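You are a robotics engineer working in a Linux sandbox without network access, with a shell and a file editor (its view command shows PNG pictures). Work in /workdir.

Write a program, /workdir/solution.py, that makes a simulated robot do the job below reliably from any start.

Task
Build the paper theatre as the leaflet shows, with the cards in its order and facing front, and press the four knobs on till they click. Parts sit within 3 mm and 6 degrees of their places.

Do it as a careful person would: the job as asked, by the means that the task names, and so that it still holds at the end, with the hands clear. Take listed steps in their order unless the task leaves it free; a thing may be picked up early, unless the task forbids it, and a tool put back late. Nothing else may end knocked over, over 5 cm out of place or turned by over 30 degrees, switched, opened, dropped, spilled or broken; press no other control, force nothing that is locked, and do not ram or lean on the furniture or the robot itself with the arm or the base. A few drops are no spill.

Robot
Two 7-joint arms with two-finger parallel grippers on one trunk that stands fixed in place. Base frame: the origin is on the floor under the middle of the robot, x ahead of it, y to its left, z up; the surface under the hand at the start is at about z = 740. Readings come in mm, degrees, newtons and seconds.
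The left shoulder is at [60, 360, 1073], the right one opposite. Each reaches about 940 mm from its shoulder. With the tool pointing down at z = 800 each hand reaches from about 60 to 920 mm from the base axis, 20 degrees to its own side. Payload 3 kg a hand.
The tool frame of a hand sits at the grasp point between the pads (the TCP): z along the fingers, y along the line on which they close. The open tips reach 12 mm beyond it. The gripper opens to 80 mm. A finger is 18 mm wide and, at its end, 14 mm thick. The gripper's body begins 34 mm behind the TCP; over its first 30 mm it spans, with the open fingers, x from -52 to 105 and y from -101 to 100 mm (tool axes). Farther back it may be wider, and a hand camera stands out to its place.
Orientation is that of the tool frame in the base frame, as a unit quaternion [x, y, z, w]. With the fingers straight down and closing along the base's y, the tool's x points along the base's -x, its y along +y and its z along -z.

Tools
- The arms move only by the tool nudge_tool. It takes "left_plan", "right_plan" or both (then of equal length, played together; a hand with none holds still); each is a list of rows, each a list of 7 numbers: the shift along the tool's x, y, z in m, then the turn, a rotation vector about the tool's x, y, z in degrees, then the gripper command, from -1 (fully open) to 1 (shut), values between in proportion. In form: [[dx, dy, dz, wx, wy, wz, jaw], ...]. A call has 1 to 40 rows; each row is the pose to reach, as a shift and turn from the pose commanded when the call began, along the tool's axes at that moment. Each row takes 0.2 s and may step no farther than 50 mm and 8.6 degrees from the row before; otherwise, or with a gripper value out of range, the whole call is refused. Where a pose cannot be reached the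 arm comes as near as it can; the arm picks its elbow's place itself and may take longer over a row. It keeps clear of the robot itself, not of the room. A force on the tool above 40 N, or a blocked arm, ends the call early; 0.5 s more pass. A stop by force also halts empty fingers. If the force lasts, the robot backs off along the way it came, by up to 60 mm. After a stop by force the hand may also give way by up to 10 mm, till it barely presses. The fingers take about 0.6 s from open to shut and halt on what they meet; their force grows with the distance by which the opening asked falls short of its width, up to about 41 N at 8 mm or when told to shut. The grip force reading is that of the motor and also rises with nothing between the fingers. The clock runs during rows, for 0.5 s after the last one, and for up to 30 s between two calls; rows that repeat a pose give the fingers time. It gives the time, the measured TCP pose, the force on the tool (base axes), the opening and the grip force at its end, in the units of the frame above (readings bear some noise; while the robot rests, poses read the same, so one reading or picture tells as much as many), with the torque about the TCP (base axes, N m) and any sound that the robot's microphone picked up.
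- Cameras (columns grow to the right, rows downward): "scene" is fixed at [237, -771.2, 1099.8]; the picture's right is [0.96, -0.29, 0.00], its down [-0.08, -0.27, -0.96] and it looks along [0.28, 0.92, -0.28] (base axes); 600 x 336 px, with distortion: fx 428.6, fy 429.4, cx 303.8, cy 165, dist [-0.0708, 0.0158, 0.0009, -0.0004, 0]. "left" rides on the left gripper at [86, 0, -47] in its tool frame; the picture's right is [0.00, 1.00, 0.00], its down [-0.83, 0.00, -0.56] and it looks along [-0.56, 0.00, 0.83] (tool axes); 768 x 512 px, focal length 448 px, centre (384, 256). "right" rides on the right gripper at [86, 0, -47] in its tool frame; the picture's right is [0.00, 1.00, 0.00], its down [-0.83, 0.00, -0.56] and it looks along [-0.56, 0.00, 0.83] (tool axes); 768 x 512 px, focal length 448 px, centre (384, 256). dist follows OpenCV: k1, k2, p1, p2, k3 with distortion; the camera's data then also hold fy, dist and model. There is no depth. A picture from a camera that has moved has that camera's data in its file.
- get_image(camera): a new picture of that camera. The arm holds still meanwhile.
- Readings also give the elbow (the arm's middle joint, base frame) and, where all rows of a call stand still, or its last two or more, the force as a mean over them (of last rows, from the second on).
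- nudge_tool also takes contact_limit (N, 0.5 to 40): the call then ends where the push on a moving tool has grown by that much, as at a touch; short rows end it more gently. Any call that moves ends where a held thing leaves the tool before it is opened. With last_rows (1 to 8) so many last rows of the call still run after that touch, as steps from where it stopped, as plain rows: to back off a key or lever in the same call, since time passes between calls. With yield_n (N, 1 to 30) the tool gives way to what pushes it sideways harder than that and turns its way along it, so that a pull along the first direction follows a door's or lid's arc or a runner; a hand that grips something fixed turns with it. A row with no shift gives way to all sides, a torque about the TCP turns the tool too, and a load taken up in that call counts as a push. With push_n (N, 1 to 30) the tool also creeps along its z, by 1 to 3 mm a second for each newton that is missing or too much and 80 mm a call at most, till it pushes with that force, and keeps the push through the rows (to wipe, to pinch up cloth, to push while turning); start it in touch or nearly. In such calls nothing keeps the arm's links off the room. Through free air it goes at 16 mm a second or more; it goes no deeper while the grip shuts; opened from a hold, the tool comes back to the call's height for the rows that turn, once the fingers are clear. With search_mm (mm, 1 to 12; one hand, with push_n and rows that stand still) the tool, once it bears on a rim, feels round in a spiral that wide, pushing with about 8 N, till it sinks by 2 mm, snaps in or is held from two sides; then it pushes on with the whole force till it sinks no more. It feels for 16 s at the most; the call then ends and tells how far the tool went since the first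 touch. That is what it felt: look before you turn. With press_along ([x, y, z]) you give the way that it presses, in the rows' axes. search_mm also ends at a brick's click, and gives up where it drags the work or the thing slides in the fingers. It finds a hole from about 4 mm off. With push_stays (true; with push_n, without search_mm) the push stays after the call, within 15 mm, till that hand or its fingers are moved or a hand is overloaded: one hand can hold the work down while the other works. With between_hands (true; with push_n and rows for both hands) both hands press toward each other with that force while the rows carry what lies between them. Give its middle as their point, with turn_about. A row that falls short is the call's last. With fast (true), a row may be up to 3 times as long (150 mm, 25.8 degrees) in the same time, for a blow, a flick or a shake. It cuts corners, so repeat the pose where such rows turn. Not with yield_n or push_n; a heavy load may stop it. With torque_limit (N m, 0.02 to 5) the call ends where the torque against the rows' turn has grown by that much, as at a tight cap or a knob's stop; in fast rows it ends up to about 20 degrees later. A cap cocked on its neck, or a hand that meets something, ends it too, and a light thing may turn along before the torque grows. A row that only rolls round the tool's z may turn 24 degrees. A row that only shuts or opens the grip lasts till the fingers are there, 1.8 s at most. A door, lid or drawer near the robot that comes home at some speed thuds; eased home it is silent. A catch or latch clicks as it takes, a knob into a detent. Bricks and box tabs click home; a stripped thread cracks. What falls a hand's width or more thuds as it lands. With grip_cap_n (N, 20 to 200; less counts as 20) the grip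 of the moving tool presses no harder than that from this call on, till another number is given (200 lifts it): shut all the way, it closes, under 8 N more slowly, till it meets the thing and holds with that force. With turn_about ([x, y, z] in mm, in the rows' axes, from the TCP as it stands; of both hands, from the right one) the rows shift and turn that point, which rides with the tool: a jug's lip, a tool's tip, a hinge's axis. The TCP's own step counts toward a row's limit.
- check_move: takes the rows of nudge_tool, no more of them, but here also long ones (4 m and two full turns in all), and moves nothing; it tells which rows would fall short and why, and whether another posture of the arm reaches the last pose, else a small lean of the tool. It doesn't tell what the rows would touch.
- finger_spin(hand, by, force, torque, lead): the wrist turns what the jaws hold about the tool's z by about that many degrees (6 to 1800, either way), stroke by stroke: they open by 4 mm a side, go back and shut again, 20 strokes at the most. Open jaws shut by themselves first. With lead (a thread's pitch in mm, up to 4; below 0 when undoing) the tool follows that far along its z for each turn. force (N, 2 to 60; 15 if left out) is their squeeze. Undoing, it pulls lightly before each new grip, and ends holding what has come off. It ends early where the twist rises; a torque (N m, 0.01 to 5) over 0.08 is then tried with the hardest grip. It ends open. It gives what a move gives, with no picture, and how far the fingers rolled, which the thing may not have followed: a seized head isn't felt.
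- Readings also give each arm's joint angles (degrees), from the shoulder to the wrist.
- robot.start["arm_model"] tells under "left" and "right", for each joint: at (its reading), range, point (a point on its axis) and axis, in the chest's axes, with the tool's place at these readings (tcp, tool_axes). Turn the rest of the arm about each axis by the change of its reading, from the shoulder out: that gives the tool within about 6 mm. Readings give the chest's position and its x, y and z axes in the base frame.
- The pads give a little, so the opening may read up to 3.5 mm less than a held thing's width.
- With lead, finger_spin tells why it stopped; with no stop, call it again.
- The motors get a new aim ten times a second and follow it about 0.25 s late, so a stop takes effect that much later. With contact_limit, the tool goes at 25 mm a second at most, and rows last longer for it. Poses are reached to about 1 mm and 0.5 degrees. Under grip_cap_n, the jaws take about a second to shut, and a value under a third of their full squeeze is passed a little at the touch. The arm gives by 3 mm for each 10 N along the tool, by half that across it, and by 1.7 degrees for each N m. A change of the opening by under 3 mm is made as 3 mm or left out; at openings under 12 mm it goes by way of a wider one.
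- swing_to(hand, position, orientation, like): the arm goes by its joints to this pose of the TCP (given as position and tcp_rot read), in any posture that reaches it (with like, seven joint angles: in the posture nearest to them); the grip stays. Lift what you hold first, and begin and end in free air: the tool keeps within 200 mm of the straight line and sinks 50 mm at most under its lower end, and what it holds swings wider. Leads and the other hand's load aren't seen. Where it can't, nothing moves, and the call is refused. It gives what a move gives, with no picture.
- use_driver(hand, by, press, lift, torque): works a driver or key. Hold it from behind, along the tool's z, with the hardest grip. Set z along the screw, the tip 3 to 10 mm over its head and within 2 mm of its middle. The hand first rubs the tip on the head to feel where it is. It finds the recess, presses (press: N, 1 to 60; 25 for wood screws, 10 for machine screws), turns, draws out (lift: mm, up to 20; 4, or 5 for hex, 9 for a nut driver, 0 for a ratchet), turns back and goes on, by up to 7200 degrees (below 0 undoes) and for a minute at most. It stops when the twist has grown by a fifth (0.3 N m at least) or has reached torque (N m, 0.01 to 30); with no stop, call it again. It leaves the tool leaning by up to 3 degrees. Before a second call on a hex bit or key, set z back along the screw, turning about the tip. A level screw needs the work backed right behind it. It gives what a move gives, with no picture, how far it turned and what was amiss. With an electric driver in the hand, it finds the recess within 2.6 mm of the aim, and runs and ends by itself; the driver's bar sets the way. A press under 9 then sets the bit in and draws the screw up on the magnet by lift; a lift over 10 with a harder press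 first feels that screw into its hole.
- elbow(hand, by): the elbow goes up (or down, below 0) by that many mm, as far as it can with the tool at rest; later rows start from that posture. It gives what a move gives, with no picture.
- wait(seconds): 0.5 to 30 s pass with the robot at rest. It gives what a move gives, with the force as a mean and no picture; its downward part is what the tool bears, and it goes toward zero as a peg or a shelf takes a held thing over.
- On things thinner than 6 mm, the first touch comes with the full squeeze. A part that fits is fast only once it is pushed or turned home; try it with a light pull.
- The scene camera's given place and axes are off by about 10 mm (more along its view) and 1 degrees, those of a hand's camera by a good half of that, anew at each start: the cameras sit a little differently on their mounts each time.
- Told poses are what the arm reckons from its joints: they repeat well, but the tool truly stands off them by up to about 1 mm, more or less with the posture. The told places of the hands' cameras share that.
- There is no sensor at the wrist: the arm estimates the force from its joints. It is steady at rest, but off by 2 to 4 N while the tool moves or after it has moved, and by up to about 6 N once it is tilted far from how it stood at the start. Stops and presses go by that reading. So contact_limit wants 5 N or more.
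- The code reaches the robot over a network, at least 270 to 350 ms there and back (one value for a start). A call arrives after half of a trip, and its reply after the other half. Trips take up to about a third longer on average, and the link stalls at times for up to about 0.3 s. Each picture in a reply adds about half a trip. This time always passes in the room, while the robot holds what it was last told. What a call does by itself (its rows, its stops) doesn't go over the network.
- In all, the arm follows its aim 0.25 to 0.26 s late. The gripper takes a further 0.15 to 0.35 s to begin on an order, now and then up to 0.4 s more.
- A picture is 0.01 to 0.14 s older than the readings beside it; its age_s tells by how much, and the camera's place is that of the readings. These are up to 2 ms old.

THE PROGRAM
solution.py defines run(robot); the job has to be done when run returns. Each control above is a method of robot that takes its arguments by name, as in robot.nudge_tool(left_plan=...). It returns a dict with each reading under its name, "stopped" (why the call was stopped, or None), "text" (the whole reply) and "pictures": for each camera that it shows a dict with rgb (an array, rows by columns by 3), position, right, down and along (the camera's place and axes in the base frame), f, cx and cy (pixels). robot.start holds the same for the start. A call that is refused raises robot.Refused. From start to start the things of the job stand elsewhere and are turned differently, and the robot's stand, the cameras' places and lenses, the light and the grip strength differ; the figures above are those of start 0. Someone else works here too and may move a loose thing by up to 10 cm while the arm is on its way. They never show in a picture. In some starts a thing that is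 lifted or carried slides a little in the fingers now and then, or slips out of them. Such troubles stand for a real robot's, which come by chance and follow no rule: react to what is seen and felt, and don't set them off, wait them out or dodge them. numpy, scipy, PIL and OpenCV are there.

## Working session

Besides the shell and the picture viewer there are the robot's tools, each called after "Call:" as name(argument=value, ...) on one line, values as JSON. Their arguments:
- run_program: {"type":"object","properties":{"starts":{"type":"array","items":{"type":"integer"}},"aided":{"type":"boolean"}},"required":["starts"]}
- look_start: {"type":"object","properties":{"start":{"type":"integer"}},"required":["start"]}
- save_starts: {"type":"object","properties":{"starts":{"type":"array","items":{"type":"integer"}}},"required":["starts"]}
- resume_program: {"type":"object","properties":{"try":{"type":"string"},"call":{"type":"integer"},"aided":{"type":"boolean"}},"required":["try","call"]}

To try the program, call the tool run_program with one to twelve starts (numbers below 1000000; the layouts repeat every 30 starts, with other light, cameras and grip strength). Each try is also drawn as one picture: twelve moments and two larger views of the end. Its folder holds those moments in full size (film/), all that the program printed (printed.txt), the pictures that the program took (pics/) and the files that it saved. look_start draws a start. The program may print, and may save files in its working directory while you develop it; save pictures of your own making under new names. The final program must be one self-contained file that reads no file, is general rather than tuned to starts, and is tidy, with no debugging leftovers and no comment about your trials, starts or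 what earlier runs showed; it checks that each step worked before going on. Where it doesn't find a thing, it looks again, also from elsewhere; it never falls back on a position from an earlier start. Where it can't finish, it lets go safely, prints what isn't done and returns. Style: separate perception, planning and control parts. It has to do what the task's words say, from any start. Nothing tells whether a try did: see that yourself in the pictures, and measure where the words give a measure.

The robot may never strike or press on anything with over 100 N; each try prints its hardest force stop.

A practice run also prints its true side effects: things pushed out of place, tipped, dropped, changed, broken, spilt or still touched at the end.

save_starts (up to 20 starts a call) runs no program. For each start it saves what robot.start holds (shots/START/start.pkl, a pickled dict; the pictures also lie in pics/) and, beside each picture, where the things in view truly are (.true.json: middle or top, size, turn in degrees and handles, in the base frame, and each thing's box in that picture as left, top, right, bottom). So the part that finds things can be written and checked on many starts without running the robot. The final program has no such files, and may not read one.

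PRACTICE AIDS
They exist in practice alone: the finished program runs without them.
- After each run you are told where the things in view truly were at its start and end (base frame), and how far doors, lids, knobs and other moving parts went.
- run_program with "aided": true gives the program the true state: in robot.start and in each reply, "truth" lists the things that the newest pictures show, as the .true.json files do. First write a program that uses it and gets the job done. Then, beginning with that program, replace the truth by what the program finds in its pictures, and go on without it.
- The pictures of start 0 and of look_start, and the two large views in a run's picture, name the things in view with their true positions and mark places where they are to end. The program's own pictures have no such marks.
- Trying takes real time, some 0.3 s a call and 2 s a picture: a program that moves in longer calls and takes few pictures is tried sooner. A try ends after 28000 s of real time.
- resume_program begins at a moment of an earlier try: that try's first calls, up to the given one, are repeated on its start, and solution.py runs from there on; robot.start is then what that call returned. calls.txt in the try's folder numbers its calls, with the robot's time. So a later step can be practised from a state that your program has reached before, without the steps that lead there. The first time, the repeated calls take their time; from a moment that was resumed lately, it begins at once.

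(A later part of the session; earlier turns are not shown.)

Call:
run_program(starts=[2,3,4,13,17,21,23,36,48,50], aided=true)

```text
start 2: the program ran to its end; ended at 48 s after 26 calls; force stops 0; side effects: none; picture: runs/009_start2/film.png
truly, at the start (base frame, mm): theatre stage middle [796.0, -21.0, 809.0], turned -85.0 degrees; side wall middle [837.0, -215.0, 801.0], turned -99.0 degrees; side wall middle [825.0, -284.0, 801.0], turned 81.0 degrees; sky card middle [872.0, 247.0, 795.0], turned -81.0 degrees; cloud card middle [668.0, 215.0, 795.0], turned -81.0 degrees; mountain card middle [791.0, 234.0, 795.0], turned -81.0 degrees; hill card middle [627.0, 208.0, 795.0], turned -81.0 degrees; lake card middle [751.0, 228.0, 795.0], turned -81.0 degrees; meadow card middle [831.0, 241.0, 795.0], turned -81.0 degrees; curtain card middle [710.0, 221.0, 795.0], turned -81.0 degrees; theatre roof middle [659.0, -233.0, 760.0], turned -89.0 degrees; tree figure middle [552.0, -30.0, 771.0], turned -109.0 degrees; house figure middle [588.0, 74.0, 767.0], turned -109.0 degrees; boat figure middle [570.0, 22.0, 769.0], turned -109.0 degrees; roof knob middle [560.0, -138.0, 759.0], turned -98.0 degrees; roof knob middle [553.0, -183.0, 759.0], turned -98.0 degrees
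truly, at the end (base frame, mm): theatre stage middle [796.0, -21.0, 809.0], turned -85.0 degrees; side wall middle [837.0, -215.0, 801.0], turned -99.0 degrees; side wall middle [825.0, -284.0, 801.0], turned 81.0 degrees; sky card middle [872.0, 247.0, 795.0], turned -81.0 degrees; cloud card middle [668.0, 215.0, 795.0], turned -81.0 degrees; mountain card middle [791.0, 234.0, 795.0], turned -81.0 degrees; hill card middle [627.0, 208.0, 795.0], turned -81.0 degrees; lake card middle [751.0, 228.0, 795.0], turned -81.0 degrees; meadow card middle [831.0, 241.0, 795.0], turned -81.0 degrees; curtain card middle [710.0, 221.0, 795.0], turned -81.0 degrees; theatre roof middle [659.0, -233.0, 760.0], turned -89.0 degrees; tree figure middle [552.0, -30.0, 771.0], turned -109.0 degrees; house figure middle [588.0, 74.0, 767.0], turned -109.0 degrees; boat figure middle [570.0, 22.0, 769.0], turned -109.0 degrees; roof knob middle [560.0, -138.0, 759.0], turned -98.0 degrees; roof knob middle [553.0, -183.0, 759.0], turned -98.0 degrees
82.23982518583796 (np.float64(5.0), array([ 0.87, -9.96,  0.  ]), np.float64(81.69926224363388))
[27.5, 34.7, 7.1, 82.1, -12.4, 56.1, 44.4]
55.23734082487829 (np.float64(-55.0), array([-4.1 , -2.87,  0.  ]), np.float64(14.376595278170583))
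[10.9, 40.5, 18.8, 72.0, -10.8, 64.9, -26.0]
-24.061875180175548 (np.float64(-105.0), array([0., 0., 0.]), np.float64(-37.06668559119328))
-7.835488409343839 (np.float64(-150.0), array([  7.5 , -12.99,   0.  ]), np.float64(-77.72429481029923))
104.11519689958186 (np.float64(-4.999999999999972), array([-0.87, -9.96, -0.  ]), np.float64(78.85937061234506))
[24.4, 30.3, 6.8, 89.3, -11.2, 52.8, 41.3]
70.71079947098553 (np.float64(55.00000000000001), array([ 4.1 , -2.87, -0.  ]), np.float64(11.40540913826294))
[7.6, 36.8, 18.0, 78.2, -9.2, 62.4, -29.6]
-8.944024936043206 (np.float64(105.00000000000003), array([ 0.,  0., -0.]), np.float64(-39.83172653758683))
12.308612077503426 (np.float64(150.0), array([ -7.5 , -12.99,  -0.  ]), np.float64(-80.36192826153496))
[16.8, 55.1, 23.1, 46.4, -32.7, 74.9, -113.5]
real 33 cpu 1

start 3: the program ran to its end; ended at 57 s after 32 calls; force stops 0; side effects: none; picture: runs/009_start3/film.png
truly, at the start (base frame, mm): theatre stage middle [667.0, 25.0, 809.0], turned 99.0 degrees; side wall middle [796.0, -194.0, 801.0], turned -107.0 degrees; side wall middle [777.0, -261.0, 801.0], turned 73.0 degrees; sky card middle [748.0, 248.0, 795.0], turned -92.0 degrees; cloud card middle [542.0, 255.0, 795.0], turned -92.0 degrees; mountain card middle [666.0, 251.0, 795.0], turned -92.0 degrees; hill card middle [500.0, 256.0, 795.0], turned -92.0 degrees; lake card middle [625.0, 252.0, 795.0], turned -92.0 degrees; meadow card middle [706.0, 250.0, 795.0], turned -92.0 degrees; curtain card middle [584.0, 254.0, 795.0], turned -92.0 degrees; theatre roof middle [620.0, -205.0, 760.0], turned -87.0 degrees; tree figure middle [528.0, -48.0, 771.0], turned -75.0 degrees; house figure middle [499.0, 58.0, 767.0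], turned -75.0 degrees; boat figure middle [514.0, 5.0, 769.0], turned -75.0 degrees; roof knob middle [503.0, -166.0, 759.0], turned -95.0 degrees; roof knob middle [499.0, -210.0, 759.0], turned -95.0 degrees
truly, at the end (base frame, mm): theatre stage middle [667.0, 25.0, 809.0], turned 99.0 degrees; side wall middle [796.0, -194.0, 801.0], turned -107.0 degrees; side wall middle [777.0, -261.0, 801.0], turned 73.0 degrees; sky card middle [748.0, 248.0, 795.0], turned -92.0 degrees; cloud card middle [542.0, 255.0, 795.0], turned -92.0 degrees; mountain card middle [666.0, 251.0, 795.0], turned -92.0 degrees; hill card middle [500.0, 256.0, 795.0], turned -92.0 degrees; lake card middle [625.0, 252.0, 795.0], turned -92.0 degrees; meadow card middle [706.0, 250.0, 795.0], turned -92.0 degrees; curtain card middle [584.0, 254.0, 795.0], turned -92.0 degrees; theatre roof middle [620.0, -205.0, 760.0], turned -87.0 degrees; tree figure middle [528.0, -48.0, 771.0], turned -75.0 degrees; house figure middle [499.0, 58.0, 767.0], turned -75.0 degrees; boat figure middle [514.0, 5.0, 769.0], turned -75.0 degrees; roof knob middle [503.0, -166.0, 759.0], turned -95.0 degrees; roof knob middle [499.0, -210.0, 759.0], turned -95.0 degrees
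211.67449416128557 (np.float64(5.000000000000021), array([ 0.87, -9.96, -0.  ]), np.float64(84.4023671390537))
[24.8, 11.7, 11.3, 117.4, -12.8, 44.1, 49.5]
188.56532324222326 (np.float64(-55.0), array([-4.1 , -2.87,  0.  ]), np.float64(15.436663893011541))
[9.7, 14.2, 16.0, 112.0, -2.0, 49.9, -29.0]
109.55909311794687 (np.float64(-104.99999999999994), array([ 0.,  0., -0.]), np.float64(-36.39371080486484))
[6.8, 27.6, 20.3, 91.1, -10.6, 63.2, -75.2]
123.37079001982454 (np.float64(-150.0), array([  7.5 , -12.99,   0.  ]), np.float64(-76.21185457340584))
[11.5, 26.5, 23.8, 94.0, -28.4, 57.4, -103.1]
181.32622425196985 (np.float64(-5.000000000000028), array([-0.87, -9.96,  0.  ]), np.float64(88.09095064142457))
[30.0, 16.8, 10.1, 109.9, -13.5, 47.2, 52.9]
166.88188516401488 (np.float64(55.000000000000014), array([ 4.1 , -2.87, -0.  ]), np.float64(19.45969346521403))
[13.1, 18.0, 17.3, 106.8, -4.2, 51.5, -23.1]
88.70389799587201 (np.float64(105.00000000000001), array([ 0.,  0., -0.]), np.float64(-32.666859022987694))
[10.2, 32.2, 22.0, 84.2, -12.8, 66.0, -70.6]
95.74785895058517 (np.float64(150.0), array([ -7.5 , -12.99,  -0.  ]), np.float64(-72.73381612941276))
[15.7, 32.1, 25.0, 85.3, -30.4, 62.3, -99.7]
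real 38 cpu 1

start 4: the program ran to its end; ended at 56 s after 32 calls; force stops 0; side effects: none; picture: runs/009_start4/film.png
truly, at the start (base frame, mm): theatre stage middle [600.0, -116.0, 809.0], turned -89.0 degrees; side wall middle [678.0, -353.0, 801.0], turned -105.0 degrees; side wall middle [660.0, -421.0, 801.0], turned 75.0 degrees; sky card middle [678.0, 121.0, 795.0], turned -81.0 degrees; cloud card middle [474.0, 89.0, 795.0], turned -81.0 degrees; mountain card middle [596.0, 108.0, 795.0], turned -81.0 degrees; hill card middle [432.0, 82.0, 795.0], turned -81.0 degrees; lake card middle [557.0, 102.0, 795.0], turned -81.0 degrees; meadow card middle [636.0, 115.0, 795.0], turned -81.0 degrees; curtain card middle [515.0, 95.0, 795.0], turned -81.0 degrees; theatre roof middle [499.0, -333.0, 760.0], turned -89.0 degrees; tree figure middle [457.0, -151.0, 771.0], turned -74.0 degrees; house figure middle [427.0, -45.0, 767.0], turned -74.0 degrees; boat figure middle [442.0, -98.0, 769.0], turned -74.0 degrees; roof knob middle [395.0, -263.0, 759.0], turned -86.0 degrees; roof knob middle [398.0, -308.0, 759.0], turned -86.0 degrees
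truly, at the end (base frame, mm): theatre stage middle [600.0, -116.0, 809.0], turned -89.0 degrees; side wall middle [678.0, -353.0, 801.0], turned -105.0 degrees; side wall middle [660.0, -421.0, 801.0], turned 75.0 degrees; sky card middle [678.0, 121.0, 795.0], turned -81.0 degrees; cloud card middle [474.0, 89.0, 795.0], turned -81.0 degrees; mountain card middle [596.0, 108.0, 795.0], turned -81.0 degrees; hill card middle [432.0, 82.0, 795.0], turned -81.0 degrees; lake card middle [557.0, 102.0, 795.0], turned -81.0 degrees; meadow card middle [636.0, 115.0, 795.0], turned -81.0 degrees; curtain card middle [515.0, 95.0, 795.0], turned -81.0 degrees; theatre roof middle [499.0, -333.0, 760.0], turned -89.0 degrees; tree figure middle [457.0, -151.0, 771.0], turned -74.0 degrees; house figure middle [427.0, -45.0, 767.0], turned -74.0 degrees; boat figure middle [442.0, -98.0, 769.0], turned -74.0 degrees; roof knob middle [395.0, -263.0, 759.0], turned -86.0 degrees; roof knob middle [398.0, -308.0, 759.0], turned -86.0 degrees
163.2076706503326 (np.float64(5.0), array([ 0.87, -9.96,  0.  ]), np.float64(98.0795779562904))
[40.2, 19.7, 10.4, 105.4, -15.4, 50.4, 64.3]
171.38913156368858 (np.float64(-55.0), array([-4.1 , -2.87,  0.  ]), np.float64(29.61082505351726))
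[22.0, 17.3, 18.6, 108.2, -5.4, 50.3, -12.2]
96.95709566001335 (np.float64(-104.99999999999993), array([ 0.,  0., -0.]), np.float64(-23.390729682821075))
[18.1, 30.8, 23.3, 86.7, -13.0, 65.3, -61.3]
86.54826348888776 (np.float64(-149.99999999999997), array([  7.5 , -12.99,  -0.  ]), np.float64(-63.71813055441373))
[24.9, 33.9, 25.7, 82.3, -31.2, 66.1, -90.9]
315.1614276805379 (np.float64(-4.999999999999986), array([-0.87, -9.96, -0.  ]), np.float64(80.14596641688308))
[17.7, -5.2, 13.5, 139.0, -7.8, 38.1, 41.7]
280.6156364754667 (np.float64(55.000000000000014), array([ 4.1 , -2.87, -0.  ]), np.float64(9.53525847848914))
[15.1, -1.5, 3.8, 131.9, 4.1, 45.8, -38.9]
201.37060560626628 (np.float64(105.00000000000001), array([ 0.,  0., -0.]), np.float64(-41.95513246600001))
[13.2, 10.0, 5.0, 115.1, -0.7, 54.9, -86.7]
224.36126122959843 (np.float64(150.0), array([ -7.5 , -12.99,  -0.  ]), np.float64(-80.81888656438888))
[17.3, 7.4, 9.6, 119.7, -18.9, 46.1, -111.0]
real 41 cpu 1

start 13: the program ran to its end; ended at 54 s after 32 calls; force stops 0; side effects: none; picture: runs/009_start13/film.png
truly, at the start (base frame, mm): theatre stage middle [601.0, -106.0, 809.0], turned 92.0 degrees; side wall middle [700.0, -296.0, 801.0], turned -87.0 degrees; side wall middle [704.0, -365.0, 801.0], turned 93.0 degrees; sky card middle [664.0, 130.0, 795.0], turned -88.0 degrees; cloud card middle [458.0, 123.0, 795.0], turned -88.0 degrees; mountain card middle [582.0, 127.0, 795.0], turned -88.0 degrees; hill card middle [416.0, 121.0, 795.0], turned -88.0 degrees; lake card middle [542.0, 126.0, 795.0], turned -88.0 degrees; meadow card middle [622.0, 129.0, 795.0], turned -88.0 degrees; curtain card middle [500.0, 124.0, 795.0], turned -88.0 degrees; theatre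 roof middle [534.0, -394.0, 760.0], turned -98.0 degrees; tree figure middle [440.0, -171.0, 771.0], turned -66.0 degrees; house figure middle [396.0, -71.0, 767.0], turned -66.0 degrees; boat figure middle [418.0, -121.0, 769.0], turned -66.0 degrees; roof knob middle [381.0, -243.0, 759.0], turned -86.0 degrees; roof knob middle [384.0, -288.0, 759.0], turned -86.0 degrees
truly, at the end (base frame, mm): theatre stage middle [601.0, -106.0, 809.0], turned 92.0 degrees; side wall middle [700.0, -296.0, 801.0], turned -87.0 degrees; side wall middle [704.0, -365.0, 801.0], turned 93.0 degrees; sky card middle [664.0, 130.0, 795.0], turned -88.0 degrees; cloud card middle [458.0, 123.0, 795.0], turned -88.0 degrees; mountain card middle [582.0, 127.0, 795.0], turned -88.0 degrees; hill card middle [416.0, 121.0, 795.0], turned -88.0 degrees; lake card middle [542.0, 126.0, 795.0], turned -88.0 degrees; meadow card middle [622.0, 129.0, 795.0], turned -88.0 degrees; curtain card middle [500.0, 124.0, 795.0], turned -88.0 degrees; theatre roof middle [534.0, -394.0, 760.0], turned -98.0 degrees; tree figure middle [440.0, -171.0, 771.0], turned -66.0 degrees; house figure middle [396.0, -71.0, 767.0], turned -66.0 degrees; boat figure middle [418.0, -121.0, 769.0], turned -66.0 degrees; roof knob middle [381.0, -243.0, 759.0], turned -86.0 degrees; roof knob middle [384.0, -288.0, 759.0], turned -86.0 degrees
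170.13559362654723 (np.float64(5.000000000000007), array([ 0.87, -9.96, -0.  ]), np.float64(97.40783668785582))
[37.2, 18.7, 12.9, 107.0, -16.0, 49.9, 64.1]
176.69848290638492 (np.float64(-55.0), array([-4.1 , -2.87,  0.  ]), np.float64(28.841793340812956))
[19.3, 16.6, 20.6, 109.3, -5.7, 50.3, -12.5]
101.90555587159088 (np.float64(-104.99999999999991), array([ 0.,  0., -0.]), np.float64(-24.12015580210891))
[15.5, 29.8, 25.1, 88.7, -13.3, 64.4, -61.3]
92.80303581139276 (np.float64(-150.0), array([  7.5 , -12.99,   0.  ]), np.float64(-64.38490326247108))
[22.6, 32.7, 27.4, 84.7, -32.2, 65.3, -90.7]
309.1048057537878 (np.float64(-4.999999999999989), array([-0.87, -9.96, -0.  ]), np.float64(81.06532953546156))
[16.8, -4.2, 15.3, 137.9, -7.6, 38.3, 42.7]
276.6694714453302 (np.float64(55.00000000000001), array([ 4.1 , -2.87, -0.  ]), np.float64(10.5327782744329))
[13.4, -0.8, 6.4, 131.2, 4.3, 45.7, -38.1]
197.4349341979671 (np.float64(105.00000000000001), array([ 0.,  0., -0.]), np.float64(-41.055148726879594))
[11.6, 10.7, 7.7, 114.2, -1.9, 55.2, -85.0]
218.82193639629372 (np.float64(150.0), array([ -7.5 , -12.99,  -0.  ]), np.float64(-79.98008770752858))
[15.8, 8.4, 12.2, 118.3, -20.0, 47.2, -109.4]
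real 38 cpu 1

start 17: the program ran to its end; ended at 47 s after 26 calls; force stops 0; side effects: none; picture: runs/009_start17/film.png
truly, at the start (base frame, mm): theatre stage middle [793.0, -6.0, 809.0], turned 14.0 degrees; side wall middle [823.0, -189.0, 801.0], turned -97.0 degrees; side wall middle [814.0, -258.0, 801.0], turned 83.0 degrees; sky card middle [828.0, 247.0, 795.0], turned -85.0 degrees; cloud card middle [623.0, 229.0, 795.0], turned -85.0 degrees; mountain card middle [746.0, 240.0, 795.0], turned -85.0 degrees; hill card middle [581.0, 226.0, 795.0], turned -85.0 degrees; lake card middle [706.0, 236.0, 795.0], turned -85.0 degrees; meadow card middle [787.0, 243.0, 795.0], turned -85.0 degrees; curtain card middle [665.0, 233.0, 795.0], turned -85.0 degrees; theatre roof middle [664.0, -217.0, 760.0], turned -94.0 degrees; tree figure middle [548.0, -49.0, 771.0], turned -86.0 degrees; house figure middle [539.0, 61.0, 767.0], turned -86.0 degrees; boat figure middle [544.0, 6.0, 769.0], turned -86.0 degrees; roof knob middle [556.0, -192.0, 759.0], turned -92.0 degrees; roof knob middle [554.0, -237.0, 759.0], turned -92.0 degrees
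truly, at the end (base frame, mm): theatre stage middle [793.0, -6.0, 809.0], turned 14.0 degrees; side wall middle [823.0, -189.0, 801.0], turned -97.0 degrees; side wall middle [814.0, -258.0, 801.0], turned 83.0 degrees; sky card middle [828.0, 247.0, 795.0], turned -85.0 degrees; cloud card middle [623.0, 229.0, 795.0], turned -85.0 degrees; mountain card middle [746.0, 240.0, 795.0], turned -85.0 degrees; hill card middle [581.0, 226.0, 795.0], turned -85.0 degrees; lake card middle [706.0, 236.0, 795.0], turned -85.0 degrees; meadow card middle [787.0, 243.0, 795.0], turned -85.0 degrees; curtain card middle [665.0, 233.0, 795.0], turned -85.0 degrees; theatre roof middle [664.0, -217.0, 760.0], turned -94.0 degrees; tree figure middle [548.0, -49.0, 771.0], turned -86.0 degrees; roof knob middle [556.0, -192.0, 759.0], turned -92.0 degrees; roof knob middle [554.0, -237.0, 759.0], turned -92.0 degrees; roof knob middle [553.0, -282.0, 759.0], turned -92.0 degrees; roof knob middle [551.0, -327.0, 759.0], turned -92.0 degrees
92.60137130127544 (np.float64(4.999999999999972), array([ 0.87, -9.96,  0.  ]), np.float64(80.83721494316887))
[26.3, 32.7, 7.2, 85.4, -11.9, 54.8, 43.8]
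63.597802297764474 (np.float64(-54.999999999999986), array([-4.1 , -2.87, -0.  ]), np.float64(13.435845480132798))
[9.5, 38.7, 18.8, 75.0, -10.0, 63.8, -27.2]
-15.837319877435903 (np.float64(-104.99999999999996), array([ 0.,  0., -0.]), np.float64(-37.94945417209351))
1.976453532840651 (np.float64(-149.99999999999994), array([  7.5 , -12.99,  -0.  ]), np.float64(-78.5471866907717))
99.15384635736734 (np.float64(-4.999999999999986), array([-0.87, -9.96, -0.  ]), np.float64(79.99681980571728))
[24.8, 31.3, 7.9, 87.7, -12.5, 53.8, 43.0]
68.2539866943273 (np.float64(55.0), array([ 4.1 , -2.87,  0.  ]), np.float64(12.555879551271886))
[8.0, 37.6, 19.3, 77.0, -10.1, 63.3, -27.8]
-11.288567070746922 (np.float64(105.00000000000001), array([ 0.,  0., -0.]), np.float64(-38.76825664386166))
8.013964220057687 (np.float64(150.0), array([ -7.5 , -12.99,  -0.  ]), np.float64(-79.32790849628016))
[18.6, 57.6, 23.5, 42.2, -33.5, 76.8, -113.3]
real 31 cpu 1

start 21: the program ran to its end; ended at 56 s after 32 calls; force stops 0; side effects: none; picture: runs/009_start21/film.png
truly, at the start (base frame, mm): theatre stage middle [523.0, -60.0, 809.0], turned 104.0 degrees; side wall middle [622.0, -301.0, 801.0], turned -98.0 degrees; side wall middle [613.0, -370.0, 801.0], turned 82.0 degrees; sky card middle [607.0, 178.0, 795.0], turned -83.0 degrees; cloud card middle [402.0, 151.0, 795.0], turned -83.0 degrees; mountain card middle [525.0, 167.0, 795.0], turned -83.0 degrees; hill card middle [360.0, 146.0, 795.0], turned -83.0 degrees; lake card middle [485.0, 162.0, 795.0], turned -83.0 degrees; meadow card middle [565.0, 172.0, 795.0], turned -83.0 degrees; curtain card middle [444.0, 156.0, 795.0], turned -83.0 degrees; theatre roof middle [458.0, -305.0,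 760.0], turned -90.0 degrees; tree figure middle [364.0, -138.0, 771.0], turned -98.0 degrees; house figure middle [380.0, -29.0, 767.0], turned -98.0 degrees; boat figure middle [372.0, -84.0, 769.0], turned -98.0 degrees; roof knob middle [357.0, -214.0, 759.0], turned -88.0 degrees; roof knob middle [359.0, -259.0, 759.0], turned -88.0 degrees
truly, at the end (base frame, mm): theatre stage middle [523.0, -60.0, 809.0], turned 104.0 degrees; side wall middle [622.0, -301.0, 801.0], turned -98.0 degrees; side wall middle [613.0, -370.0, 801.0], turned 82.0 degrees; sky card middle [607.0, 178.0, 795.0], turned -83.0 degrees; cloud card middle [402.0, 151.0, 795.0], turned -83.0 degrees; mountain card middle [525.0, 167.0, 795.0], turned -83.0 degrees; hill card middle [360.0, 146.0, 795.0], turned -83.0 degrees; lake card middle [485.0, 162.0, 795.0], turned -83.0 degrees; meadow card middle [565.0, 172.0, 795.0], turned -83.0 degrees; curtain card middle [444.0, 156.0, 795.0], turned -83.0 degrees; theatre roof middle [458.0, -305.0, 760.0], turned -90.0 degrees; tree figure middle [364.0, -138.0, 771.0], turned -98.0 degrees; house figure middle [380.0, -29.0, 767.0], turned -98.0 degrees; boat figure middle [372.0, -84.0, 769.0], turned -98.0 degrees; roof knob middle [357.0, -214.0, 759.0], turned -88.0 degrees; roof knob middle [359.0, -259.0, 759.0], turned -88.0 degrees
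252.13821423462446 (np.float64(4.9999999999999645), array([ 0.87, -9.96,  0.  ]), np.float64(100.07966423051096))
[33.0, 5.1, 19.1, 125.9, -14.3, 44.6, 66.9]
263.0164582507391 (np.float64(-55.000000000000014), array([-4.1 , -2.87,  0.  ]), np.float64(30.202720789803323))
[23.7, 1.5, 16.3, 128.7, 1.6, 44.8, -16.4]
188.92328829014525 (np.float64(-105.00000000000001), array([0., 0., 0.]), np.float64(-23.330646806057757))
[20.2, 12.5, 17.3, 112.2, -4.2, 55.9, -65.4]
177.36700859535642 (np.float64(-149.99999999999997), array([  7.5 , -12.99,  -0.  ]), np.float64(-62.95156533177834))
[25.7, 15.6, 21.3, 108.2, -24.8, 56.2, -90.0]
339.178545508123 (np.float64(-5.0000000000000355), array([-0.87, -9.96,  0.  ]), np.float64(90.74146032941007))
[25.3, -10.0, 17.2, 143.5, -7.1, 39.6, 52.7]
326.87212441375533 (np.float64(54.99999999999999), array([ 4.1 , -2.87,  0.  ]), np.float64(19.077612473248422))
[27.6, -9.5, 0.9, 141.5, 3.7, 43.4, -29.0]
249.1620268740008 (np.float64(105.00000000000003), array([ 0.,  0., -0.]), np.float64(-33.66730383168982))
[27.6, 2.1, -1.3, 125.5, -0.1, 52.8, -78.6]
255.9421346025539 (np.float64(150.0), array([ -7.5 , -12.99,  -0.  ]), np.float64(-72.21444353221943))
[31.9, 1.6, 4.0, 126.6, -19.0, 47.3, -101.6]
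real 39 cpu 1

start 23: the program ran to its end; ended at 56 s after 32 calls; force stops 0; side effects: none; picture: runs/009_start23/film.png
truly, at the start (base frame, mm): theatre stage middle [713.0, 99.0, 809.0], turned 93.0 degrees; side wall middle [765.0, -95.0, 801.0], turned -93.0 degrees; side wall middle [761.0, -165.0, 801.0], turned 87.0 degrees; sky card middle [692.0, 341.0, 795.0], turned -85.0 degrees; cloud card middle [487.0, 321.0, 795.0], turned -85.0 degrees; mountain card middle [610.0, 333.0, 795.0], turned -85.0 degrees; hill card middle [444.0, 318.0, 795.0], turned -85.0 degrees; lake card middle [570.0, 329.0, 795.0], turned -85.0 degrees; meadow card middle [650.0, 337.0, 795.0], turned -85.0 degrees; curtain card middle [528.0, 325.0, 795.0], turned -85.0 degrees; theatre roof middle [600.0, -160.0, 760.0], turned -78.0 degrees; tree figure middle [499.0, 73.0, 771.0], turned -100.0 degrees; house figure middle [518.0, 181.0, 767.0], turned -100.0 degrees; boat figure middle [509.0, 127.0, 769.0], turned -100.0 degrees; roof knob middle [463.0, 0.0, 759.0], turned -91.0 degrees; roof knob middle [462.0, -45.0, 759.0], turned -91.0 degrees
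truly, at the end (base frame, mm): theatre stage middle [713.0, 99.0, 809.0], turned 93.0 degrees; side wall middle [765.0, -95.0, 801.0], turned -93.0 degrees; side wall middle [761.0, -165.0, 801.0], turned 87.0 degrees; sky card middle [692.0, 341.0, 795.0], turned -85.0 degrees; cloud card middle [487.0, 321.0, 795.0], turned -85.0 degrees; mountain card middle [610.0, 333.0, 795.0], turned -85.0 degrees; hill card middle [444.0, 318.0, 795.0], turned -85.0 degrees; lake card middle [570.0, 329.0, 795.0], turned -85.0 degrees; meadow card middle [650.0, 337.0, 795.0], turned -85.0 degrees; curtain card middle [528.0, 325.0, 795.0], turned -85.0 degrees; theatre roof middle [600.0, -160.0, 760.0], turned -78.0 degrees; tree figure middle [499.0, 73.0, 771.0], turned -100.0 degrees; house figure middle [518.0, 181.0, 767.0], turned -100.0 degrees; boat figure middle [509.0, 127.0, 769.0], turned -100.0 degrees; roof knob middle [463.0, 0.0, 759.0], turned -91.0 degrees; roof knob middle [462.0, -45.0, 759.0], turned -91.0 degrees
212.29967142749888 (np.float64(4.999999999999975), array([ 0.87, -9.96,  0.  ]), np.float64(76.19488090560219))
[15.7, 11.9, 11.9, 117.5, -11.2, 42.7, 40.2]
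171.61443809490777 (np.float64(-54.999999999999986), array([-4.1 , -2.87, -0.  ]), np.float64(7.561574816813163))
[0.7, 17.2, 17.4, 108.0, -2.3, 51.6, -36.7]
91.93140002675295 (np.float64(-104.99999999999997), array([ 0.,  0., -0.]), np.float64(-43.50548294462834))
[-0.7, 31.4, 21.8, 85.3, -12.3, 65.7, -81.5]
119.09785639083623 (np.float64(-149.99999999999994), array([  7.5 , -12.99,  -0.  ]), np.float64(-83.33023020705025))
[2.7, 27.7, 25.7, 92.9, -29.0, 56.1, -110.1]
99.12830794051717 (np.float64(-5.000000000000021), array([-0.87, -9.96,  0.  ]), np.float64(90.46593370260905))
[42.0, 31.0, -0.2, 87.6, -8.5, 54.9, 51.2]
91.23215661047209 (np.float64(55.0), array([ 4.1 , -2.87,  0.  ]), np.float64(22.79945455098246))
[23.1, 31.4, 11.6, 85.7, -4.9, 58.7, -19.9]
14.025356572048281 (np.float64(105.00000000000001), array([ 0.,  0., -0.]), np.float64(-29.37479654200189))
[22.3, 52.0, 16.8, 49.6, -13.4, 79.8, -69.7]
15.553937832855013 (np.float64(150.0), array([ -7.5 , -12.99,  -0.  ]), np.float64(-70.00230753925055))
[29.8, 52.6, 17.0, 48.9, -28.6, 76.2, -104.1]
real 39 cpu 1

start 36: the program ran to its end; ended at 59 s after 32 calls; force stops 0; side effects: none; picture: runs/009_start36/film.png
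truly, at the start (base frame, mm): theatre stage middle [737.0, 36.0, 809.0], turned -72.0 degrees; side wall middle [822.0, -172.0, 801.0], turned -59.0 degrees; side wall middle [859.0, -232.0, 801.0], turned 121.0 degrees; sky card middle [868.0, 295.0, 795.0], turned -81.0 degrees; cloud card middle [664.0, 261.0, 795.0], turned -81.0 degrees; mountain card middle [787.0, 281.0, 795.0], turned -81.0 degrees; hill card middle [623.0, 254.0, 795.0], turned -81.0 degrees; lake card middle [747.0, 275.0, 795.0], turned -81.0 degrees; meadow card middle [827.0, 288.0, 795.0], turned -81.0 degrees; curtain card middle [706.0, 268.0, 795.0], turned -81.0 degrees; theatre roof middle [648.0, -195.0, 760.0], turned -91.0 degrees; tree figure middle [550.0, 46.0, 771.0], turned -84.0 degrees; house figure middle [538.0, 156.0, 767.0], turned -84.0 degrees; boat figure middle [544.0, 101.0, 769.0], turned -84.0 degrees; roof knob middle [537.0, -116.0, 759.0], turned -85.0 degrees; roof knob middle [541.0, -161.0, 759.0], turned -85.0 degrees
truly, at the end (base frame, mm): theatre stage middle [737.0, 36.0, 809.0], turned -72.0 degrees; side wall middle [822.0, -172.0, 801.0], turned -59.0 degrees; side wall middle [859.0, -232.0, 801.0], turned 121.0 degrees; sky card middle [868.0, 295.0, 795.0], turned -81.0 degrees; cloud card middle [664.0, 261.0, 795.0], turned -81.0 degrees; mountain card middle [787.0, 281.0, 795.0], turned -81.0 degrees; hill card middle [623.0, 254.0, 795.0], turned -81.0 degrees; lake card middle [747.0, 275.0, 795.0], turned -81.0 degrees; meadow card middle [827.0, 288.0, 795.0], turned -81.0 degrees; curtain card middle [706.0, 268.0, 795.0], turned -81.0 degrees; theatre roof middle [648.0, -195.0, 760.0], turned -91.0 degrees; tree figure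 middle [550.0, 46.0, 771.0], turned -84.0 degrees; house figure middle [538.0, 156.0, 767.0], turned -84.0 degrees; boat figure middle [544.0, 101.0, 769.0], turned -84.0 degrees; roof knob middle [537.0, -116.0, 759.0], turned -85.0 degrees; roof knob middle [541.0, -161.0, 759.0], turned -85.0 degrees
161.3574874513987 (np.float64(5.000000000000018), array([ 0.87, -9.96, -0.  ]), np.float64(80.19794835701083))
[-4.2, 25.1, 39.8, 104.2, -28.2, 51.2, 53.5]
130.00219653547913 (np.float64(-55.0), array([-4.1 , -2.87,  0.  ]), np.float64(12.0562449641819))
[-21.8, 34.9, 52.5, 96.0, -28.8, 59.4, -16.5]
50.45636310426892 (np.float64(-104.99999999999996), array([ 0.,  0., -0.]), np.float64(-39.337789108708535))
[-10.7, 50.6, 51.7, 67.9, -37.9, 78.3, -67.5]
70.32135901049332 (np.float64(-149.99999999999997), array([  7.5 , -12.99,  -0.  ]), np.float64(-79.51585601235143))
[-7.0, 48.2, 54.1, 74.9, -53.9, 72.8, -98.9]
121.2340469532163 (np.float64(-5.000000000000021), array([-0.87, -9.96,  0.  ]), np.float64(85.27423625919755))
[29.0, 27.1, 9.0, 94.3, -13.6, 52.1, 49.1]
101.51682129784626 (np.float64(55.00000000000001), array([ 4.1 , -2.87, -0.  ]), np.float64(17.451550272181237))
[10.7, 30.4, 19.9, 88.8, -9.0, 57.9, -23.0]
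22.805313231024115 (np.float64(105.00000000000001), array([ 0.,  0., -0.]), np.float64(-34.32925155824728))
[12.6, 49.7, 24.0, 55.5, -18.4, 78.0, -72.3]
33.569243893391445 (np.float64(150.0), array([ -7.5 , -12.99,  -0.  ]), np.float64(-74.7792498844853))
[18.5, 47.4, 25.1, 60.3, -33.8, 71.4, -105.0]
real 39 cpu 1

start 48: the program ran to its end; ended at 56 s after 32 calls; force stops 0; side effects: none; picture: runs/009_start48/film.png
truly, at the start (base frame, mm): theatre stage middle [694.0, 36.0, 809.0], turned -148.0 degrees; side wall middle [729.0, -181.0, 801.0], turned -64.0 degrees; side wall middle [759.0, -244.0, 801.0], turned 116.0 degrees; sky card middle [728.0, 279.0, 795.0], turned -84.0 degrees; cloud card middle [523.0, 259.0, 795.0], turned -84.0 degrees; mountain card middle [646.0, 271.0, 795.0], turned -84.0 degrees; hill card middle [481.0, 255.0, 795.0], turned -84.0 degrees; lake card middle [606.0, 267.0, 795.0], turned -84.0 degrees; meadow card middle [686.0, 275.0, 795.0], turned -84.0 degrees; curtain card middle [564.0, 263.0, 795.0], turned -84.0 degrees; theatre roof middle [561.0, -196.0, 760.0], turned 81.0 degrees; tree figure middle [522.0, 27.0, 771.0], turned -56.0 degrees; house figure middle [461.0, 119.0, 767.0], turned -56.0 degrees; boat figure middle [492.0, 73.0, 769.0], turned -56.0 degrees; roof knob middle [438.0, -86.0, 759.0], turned -89.0 degrees; roof knob middle [439.0, -131.0, 759.0], turned -89.0 degrees
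truly, at the end (base frame, mm): theatre stage middle [694.0, 36.0, 809.0], turned -148.0 degrees; side wall middle [729.0, -181.0, 801.0], turned -64.0 degrees; side wall middle [759.0, -244.0, 801.0], turned 116.0 degrees; sky card middle [728.0, 279.0, 795.0], turned -84.0 degrees; cloud card middle [523.0, 259.0, 795.0], turned -84.0 degrees; mountain card middle [646.0, 271.0, 795.0], turned -84.0 degrees; hill card middle [481.0, 255.0, 795.0], turned -84.0 degrees; lake card middle [606.0, 267.0, 795.0], turned -84.0 degrees; meadow card middle [686.0, 275.0, 795.0], turned -84.0 degrees; curtain card middle [564.0, 263.0, 795.0], turned -84.0 degrees; theatre roof middle [561.0, -196.0, 760.0], turned 81.0 degrees; tree figure middle [522.0, 27.0, 771.0], turned -56.0 degrees; house figure middle [461.0, 119.0, 767.0], turned -56.0 degrees; boat figure middle [492.0, 73.0, 769.0], turned -56.0 degrees; roof knob middle [438.0, -86.0, 759.0], turned -89.0 degrees; roof knob middle [439.0, -131.0, 759.0], turned -89.0 degrees
196.13662571913358 (np.float64(4.999999999999986), array([ 0.87, -9.96,  0.  ]), np.float64(82.15455792469811))
[22.9, 14.4, 10.9, 113.7, -12.3, 44.9, 46.4]
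168.41745209845192 (np.float64(-55.0), array([-4.1 , -2.87,  0.  ]), np.float64(13.488649165335488))
[7.0, 17.5, 17.3, 107.5, -3.4, 51.1, -29.9]
89.08406949611935 (np.float64(-104.99999999999994), array([ 0.,  0., -0.]), np.float64(-38.113075122503005))
[5.0, 32.1, 21.8, 84.3, -12.7, 66.1, -76.1]
106.32212999804051 (np.float64(-149.99999999999997), array([  7.5 , -12.99,  -0.  ]), np.float64(-78.04667252496358))
[9.4, 29.8, 25.1, 89.3, -30.1, 58.8, -104.6]
153.71388013236867 (np.float64(-5.000000000000014), array([-0.87, -9.96,  0.  ]), np.float64(87.38269664305119))
[34.4, 21.1, 4.8, 103.3, -11.1, 48.9, 50.7]
138.16036835284376 (np.float64(55.000000000000014), array([ 4.1 , -2.87, -0.  ]), np.float64(19.126507167161463))
[16.2, 22.7, 14.1, 99.6, -3.8, 53.6, -24.1]
59.874857202187286 (np.float64(105.00000000000003), array([ 0.,  0., -0.]), np.float64(-32.886913408495246))
[14.8, 37.9, 17.5, 74.0, -11.3, 69.7, -72.5]
67.60106595388652 (np.float64(150.0), array([ -7.5 , -12.99,  -0.  ]), np.float64(-73.14153354542469))
[20.6, 37.5, 19.9, 75.8, -28.8, 65.0, -102.4]
real 38 cpu 1

start 50: the program ran to its end; ended at 56 s after 32 calls; force stops 0; side effects: none; picture: runs/009_start50/film.png
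truly, at the start (base frame, mm): theatre stage middle [702.0, -102.0, 809.0], turned 155.0 degrees; side wall middle [763.0, -345.0, 801.0], turned -65.0 degrees; side wall middle [792.0, -408.0, 801.0], turned 115.0 degrees; sky card middle [796.0, 137.0, 795.0], turned -84.0 degrees; cloud card middle [591.0, 117.0, 795.0], turned -84.0 degrees; mountain card middle [714.0, 129.0, 795.0], turned -84.0 degrees; hill card middle [548.0, 112.0, 795.0], turned -84.0 degrees; lake card middle [674.0, 125.0, 795.0], turned -84.0 degrees; meadow card middle [754.0, 133.0, 795.0], turned -84.0 degrees; curtain card middle [632.0, 121.0, 795.0], turned -84.0 degrees; theatre roof middle [598.0, -385.0, 760.0], turned -89.0 degrees; tree figure middle [525.0, -180.0, 771.0], turned -93.0 degrees; house figure middle [530.0, -70.0, 767.0], turned -93.0 degrees; boat figure middle [528.0, -125.0, 769.0], turned -93.0 degrees; roof knob middle [485.0, -276.0, 759.0], turned -83.0 degrees; roof knob middle [490.0, -321.0, 759.0], turned -83.0 degrees
truly, at the end (base frame, mm): theatre stage middle [702.0, -102.0, 809.0], turned 155.0 degrees; side wall middle [763.0, -345.0, 801.0], turned -65.0 degrees; side wall middle [792.0, -408.0, 801.0], turned 115.0 degrees; sky card middle [796.0, 137.0, 795.0], turned -84.0 degrees; cloud card middle [591.0, 117.0, 795.0], turned -84.0 degrees; mountain card middle [714.0, 129.0, 795.0], turned -84.0 degrees; hill card middle [548.0, 112.0, 795.0], turned -84.0 degrees; lake card middle [674.0, 125.0, 795.0], turned -84.0 degrees; meadow card middle [754.0, 133.0, 795.0], turned -84.0 degrees; curtain card middle [632.0, 121.0, 795.0], turned -84.0 degrees; theatre roof middle [598.0, -385.0, 760.0], turned -89.0 degrees; tree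 figure middle [525.0, -180.0, 771.0], turned -93.0 degrees; house figure middle [530.0, -70.0, 767.0], turned -93.0 degrees; boat figure middle [528.0, -125.0, 769.0], turned -93.0 degrees; roof knob middle [485.0, -276.0, 759.0], turned -83.0 degrees; roof knob middle [490.0, -321.0, 759.0], turned -83.0 degrees
105.28180621762192 (np.float64(5.000000000000028), array([ 0.87, -9.96, -0.  ]), np.float64(91.22461575222042))
[36.1, 30.0, 8.1, 89.5, -14.1, 54.8, 55.5]
98.99336470025844 (np.float64(-55.00000000000001), array([-4.1 , -2.87,  0.  ]), np.float64(23.482382733073138))
[17.2, 31.1, 19.7, 87.8, -9.5, 58.2, -16.7]
22.025201049802945 (np.float64(-104.99999999999999), array([ 0.,  0., -0.]), np.float64(-28.76730481548833))
[18.4, 50.1, 23.9, 54.7, -18.4, 78.3, -66.7]
22.345230928563637 (np.float64(-150.0), array([  7.5 , -12.99,   0.  ]), np.float64(-69.36703392241913))
[26.1, 50.8, 24.1, 53.9, -33.8, 75.3, -101.0]
223.29770749937848 (np.float64(-5.000000000000018), array([-0.87, -9.96,  0.  ]), np.float64(76.43116277700796))
[17.5, 10.1, 10.1, 119.9, -10.1, 42.1, 39.2]
182.90228101011337 (np.float64(54.999999999999986), array([ 4.1 , -2.87,  0.  ]), np.float64(7.629716312552318))
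[3.5, 14.8, 14.3, 111.0, -0.7, 50.3, -37.5]
103.24214539731508 (np.float64(105.0), array([0., 0., 0.]), np.float64(-43.461816342693766))
[1.2, 28.8, 18.8, 88.8, -9.7, 64.1, -83.0]
130.22856278152813 (np.float64(150.0), array([ -7.5 , -12.99,  -0.  ]), np.float64(-83.20034426404541))
[5.0, 25.2, 22.5, 96.1, -27.2, 54.4, -110.3]
real 40 cpu 1
```

```bash
cd /workdir && ls && cat build.sh && wc -l src/* dev/*
```

```text
__pycache__
build.sh
dev
pics
runs
shots
solution.py
src
start0
summ.py
#!/bin/bash
cd /workdir
if [ "$1" = final ]; then cat src/[1-8]*.py | grep -v '# DEV$' > solution.py; else cat src/[1-9]*.py > solution.py; fi
python3 -m py_compile solution.py
   68 src/10_geometry.py
  209 src/20_kit.py
  286 src/30_perception.py
   65 src/50_planning.py
   91 src/60_control.py
   18 src/70_job.py
   23 src/90_dev.py
   42 dev/base0.py
    0 dev/cal0.json
   25 dev/lib.py
   10 dev/m2.py
  105 dev/meas.py
   15 dev/mont.py
    6 dev/t1.py
   10 dev/t2.py
   26 dev/t3.py
   26 dev/t4.py
    8 dev/t5.py
   18 dev/t6.py
   13 dev/t7.py
 1064 total
```

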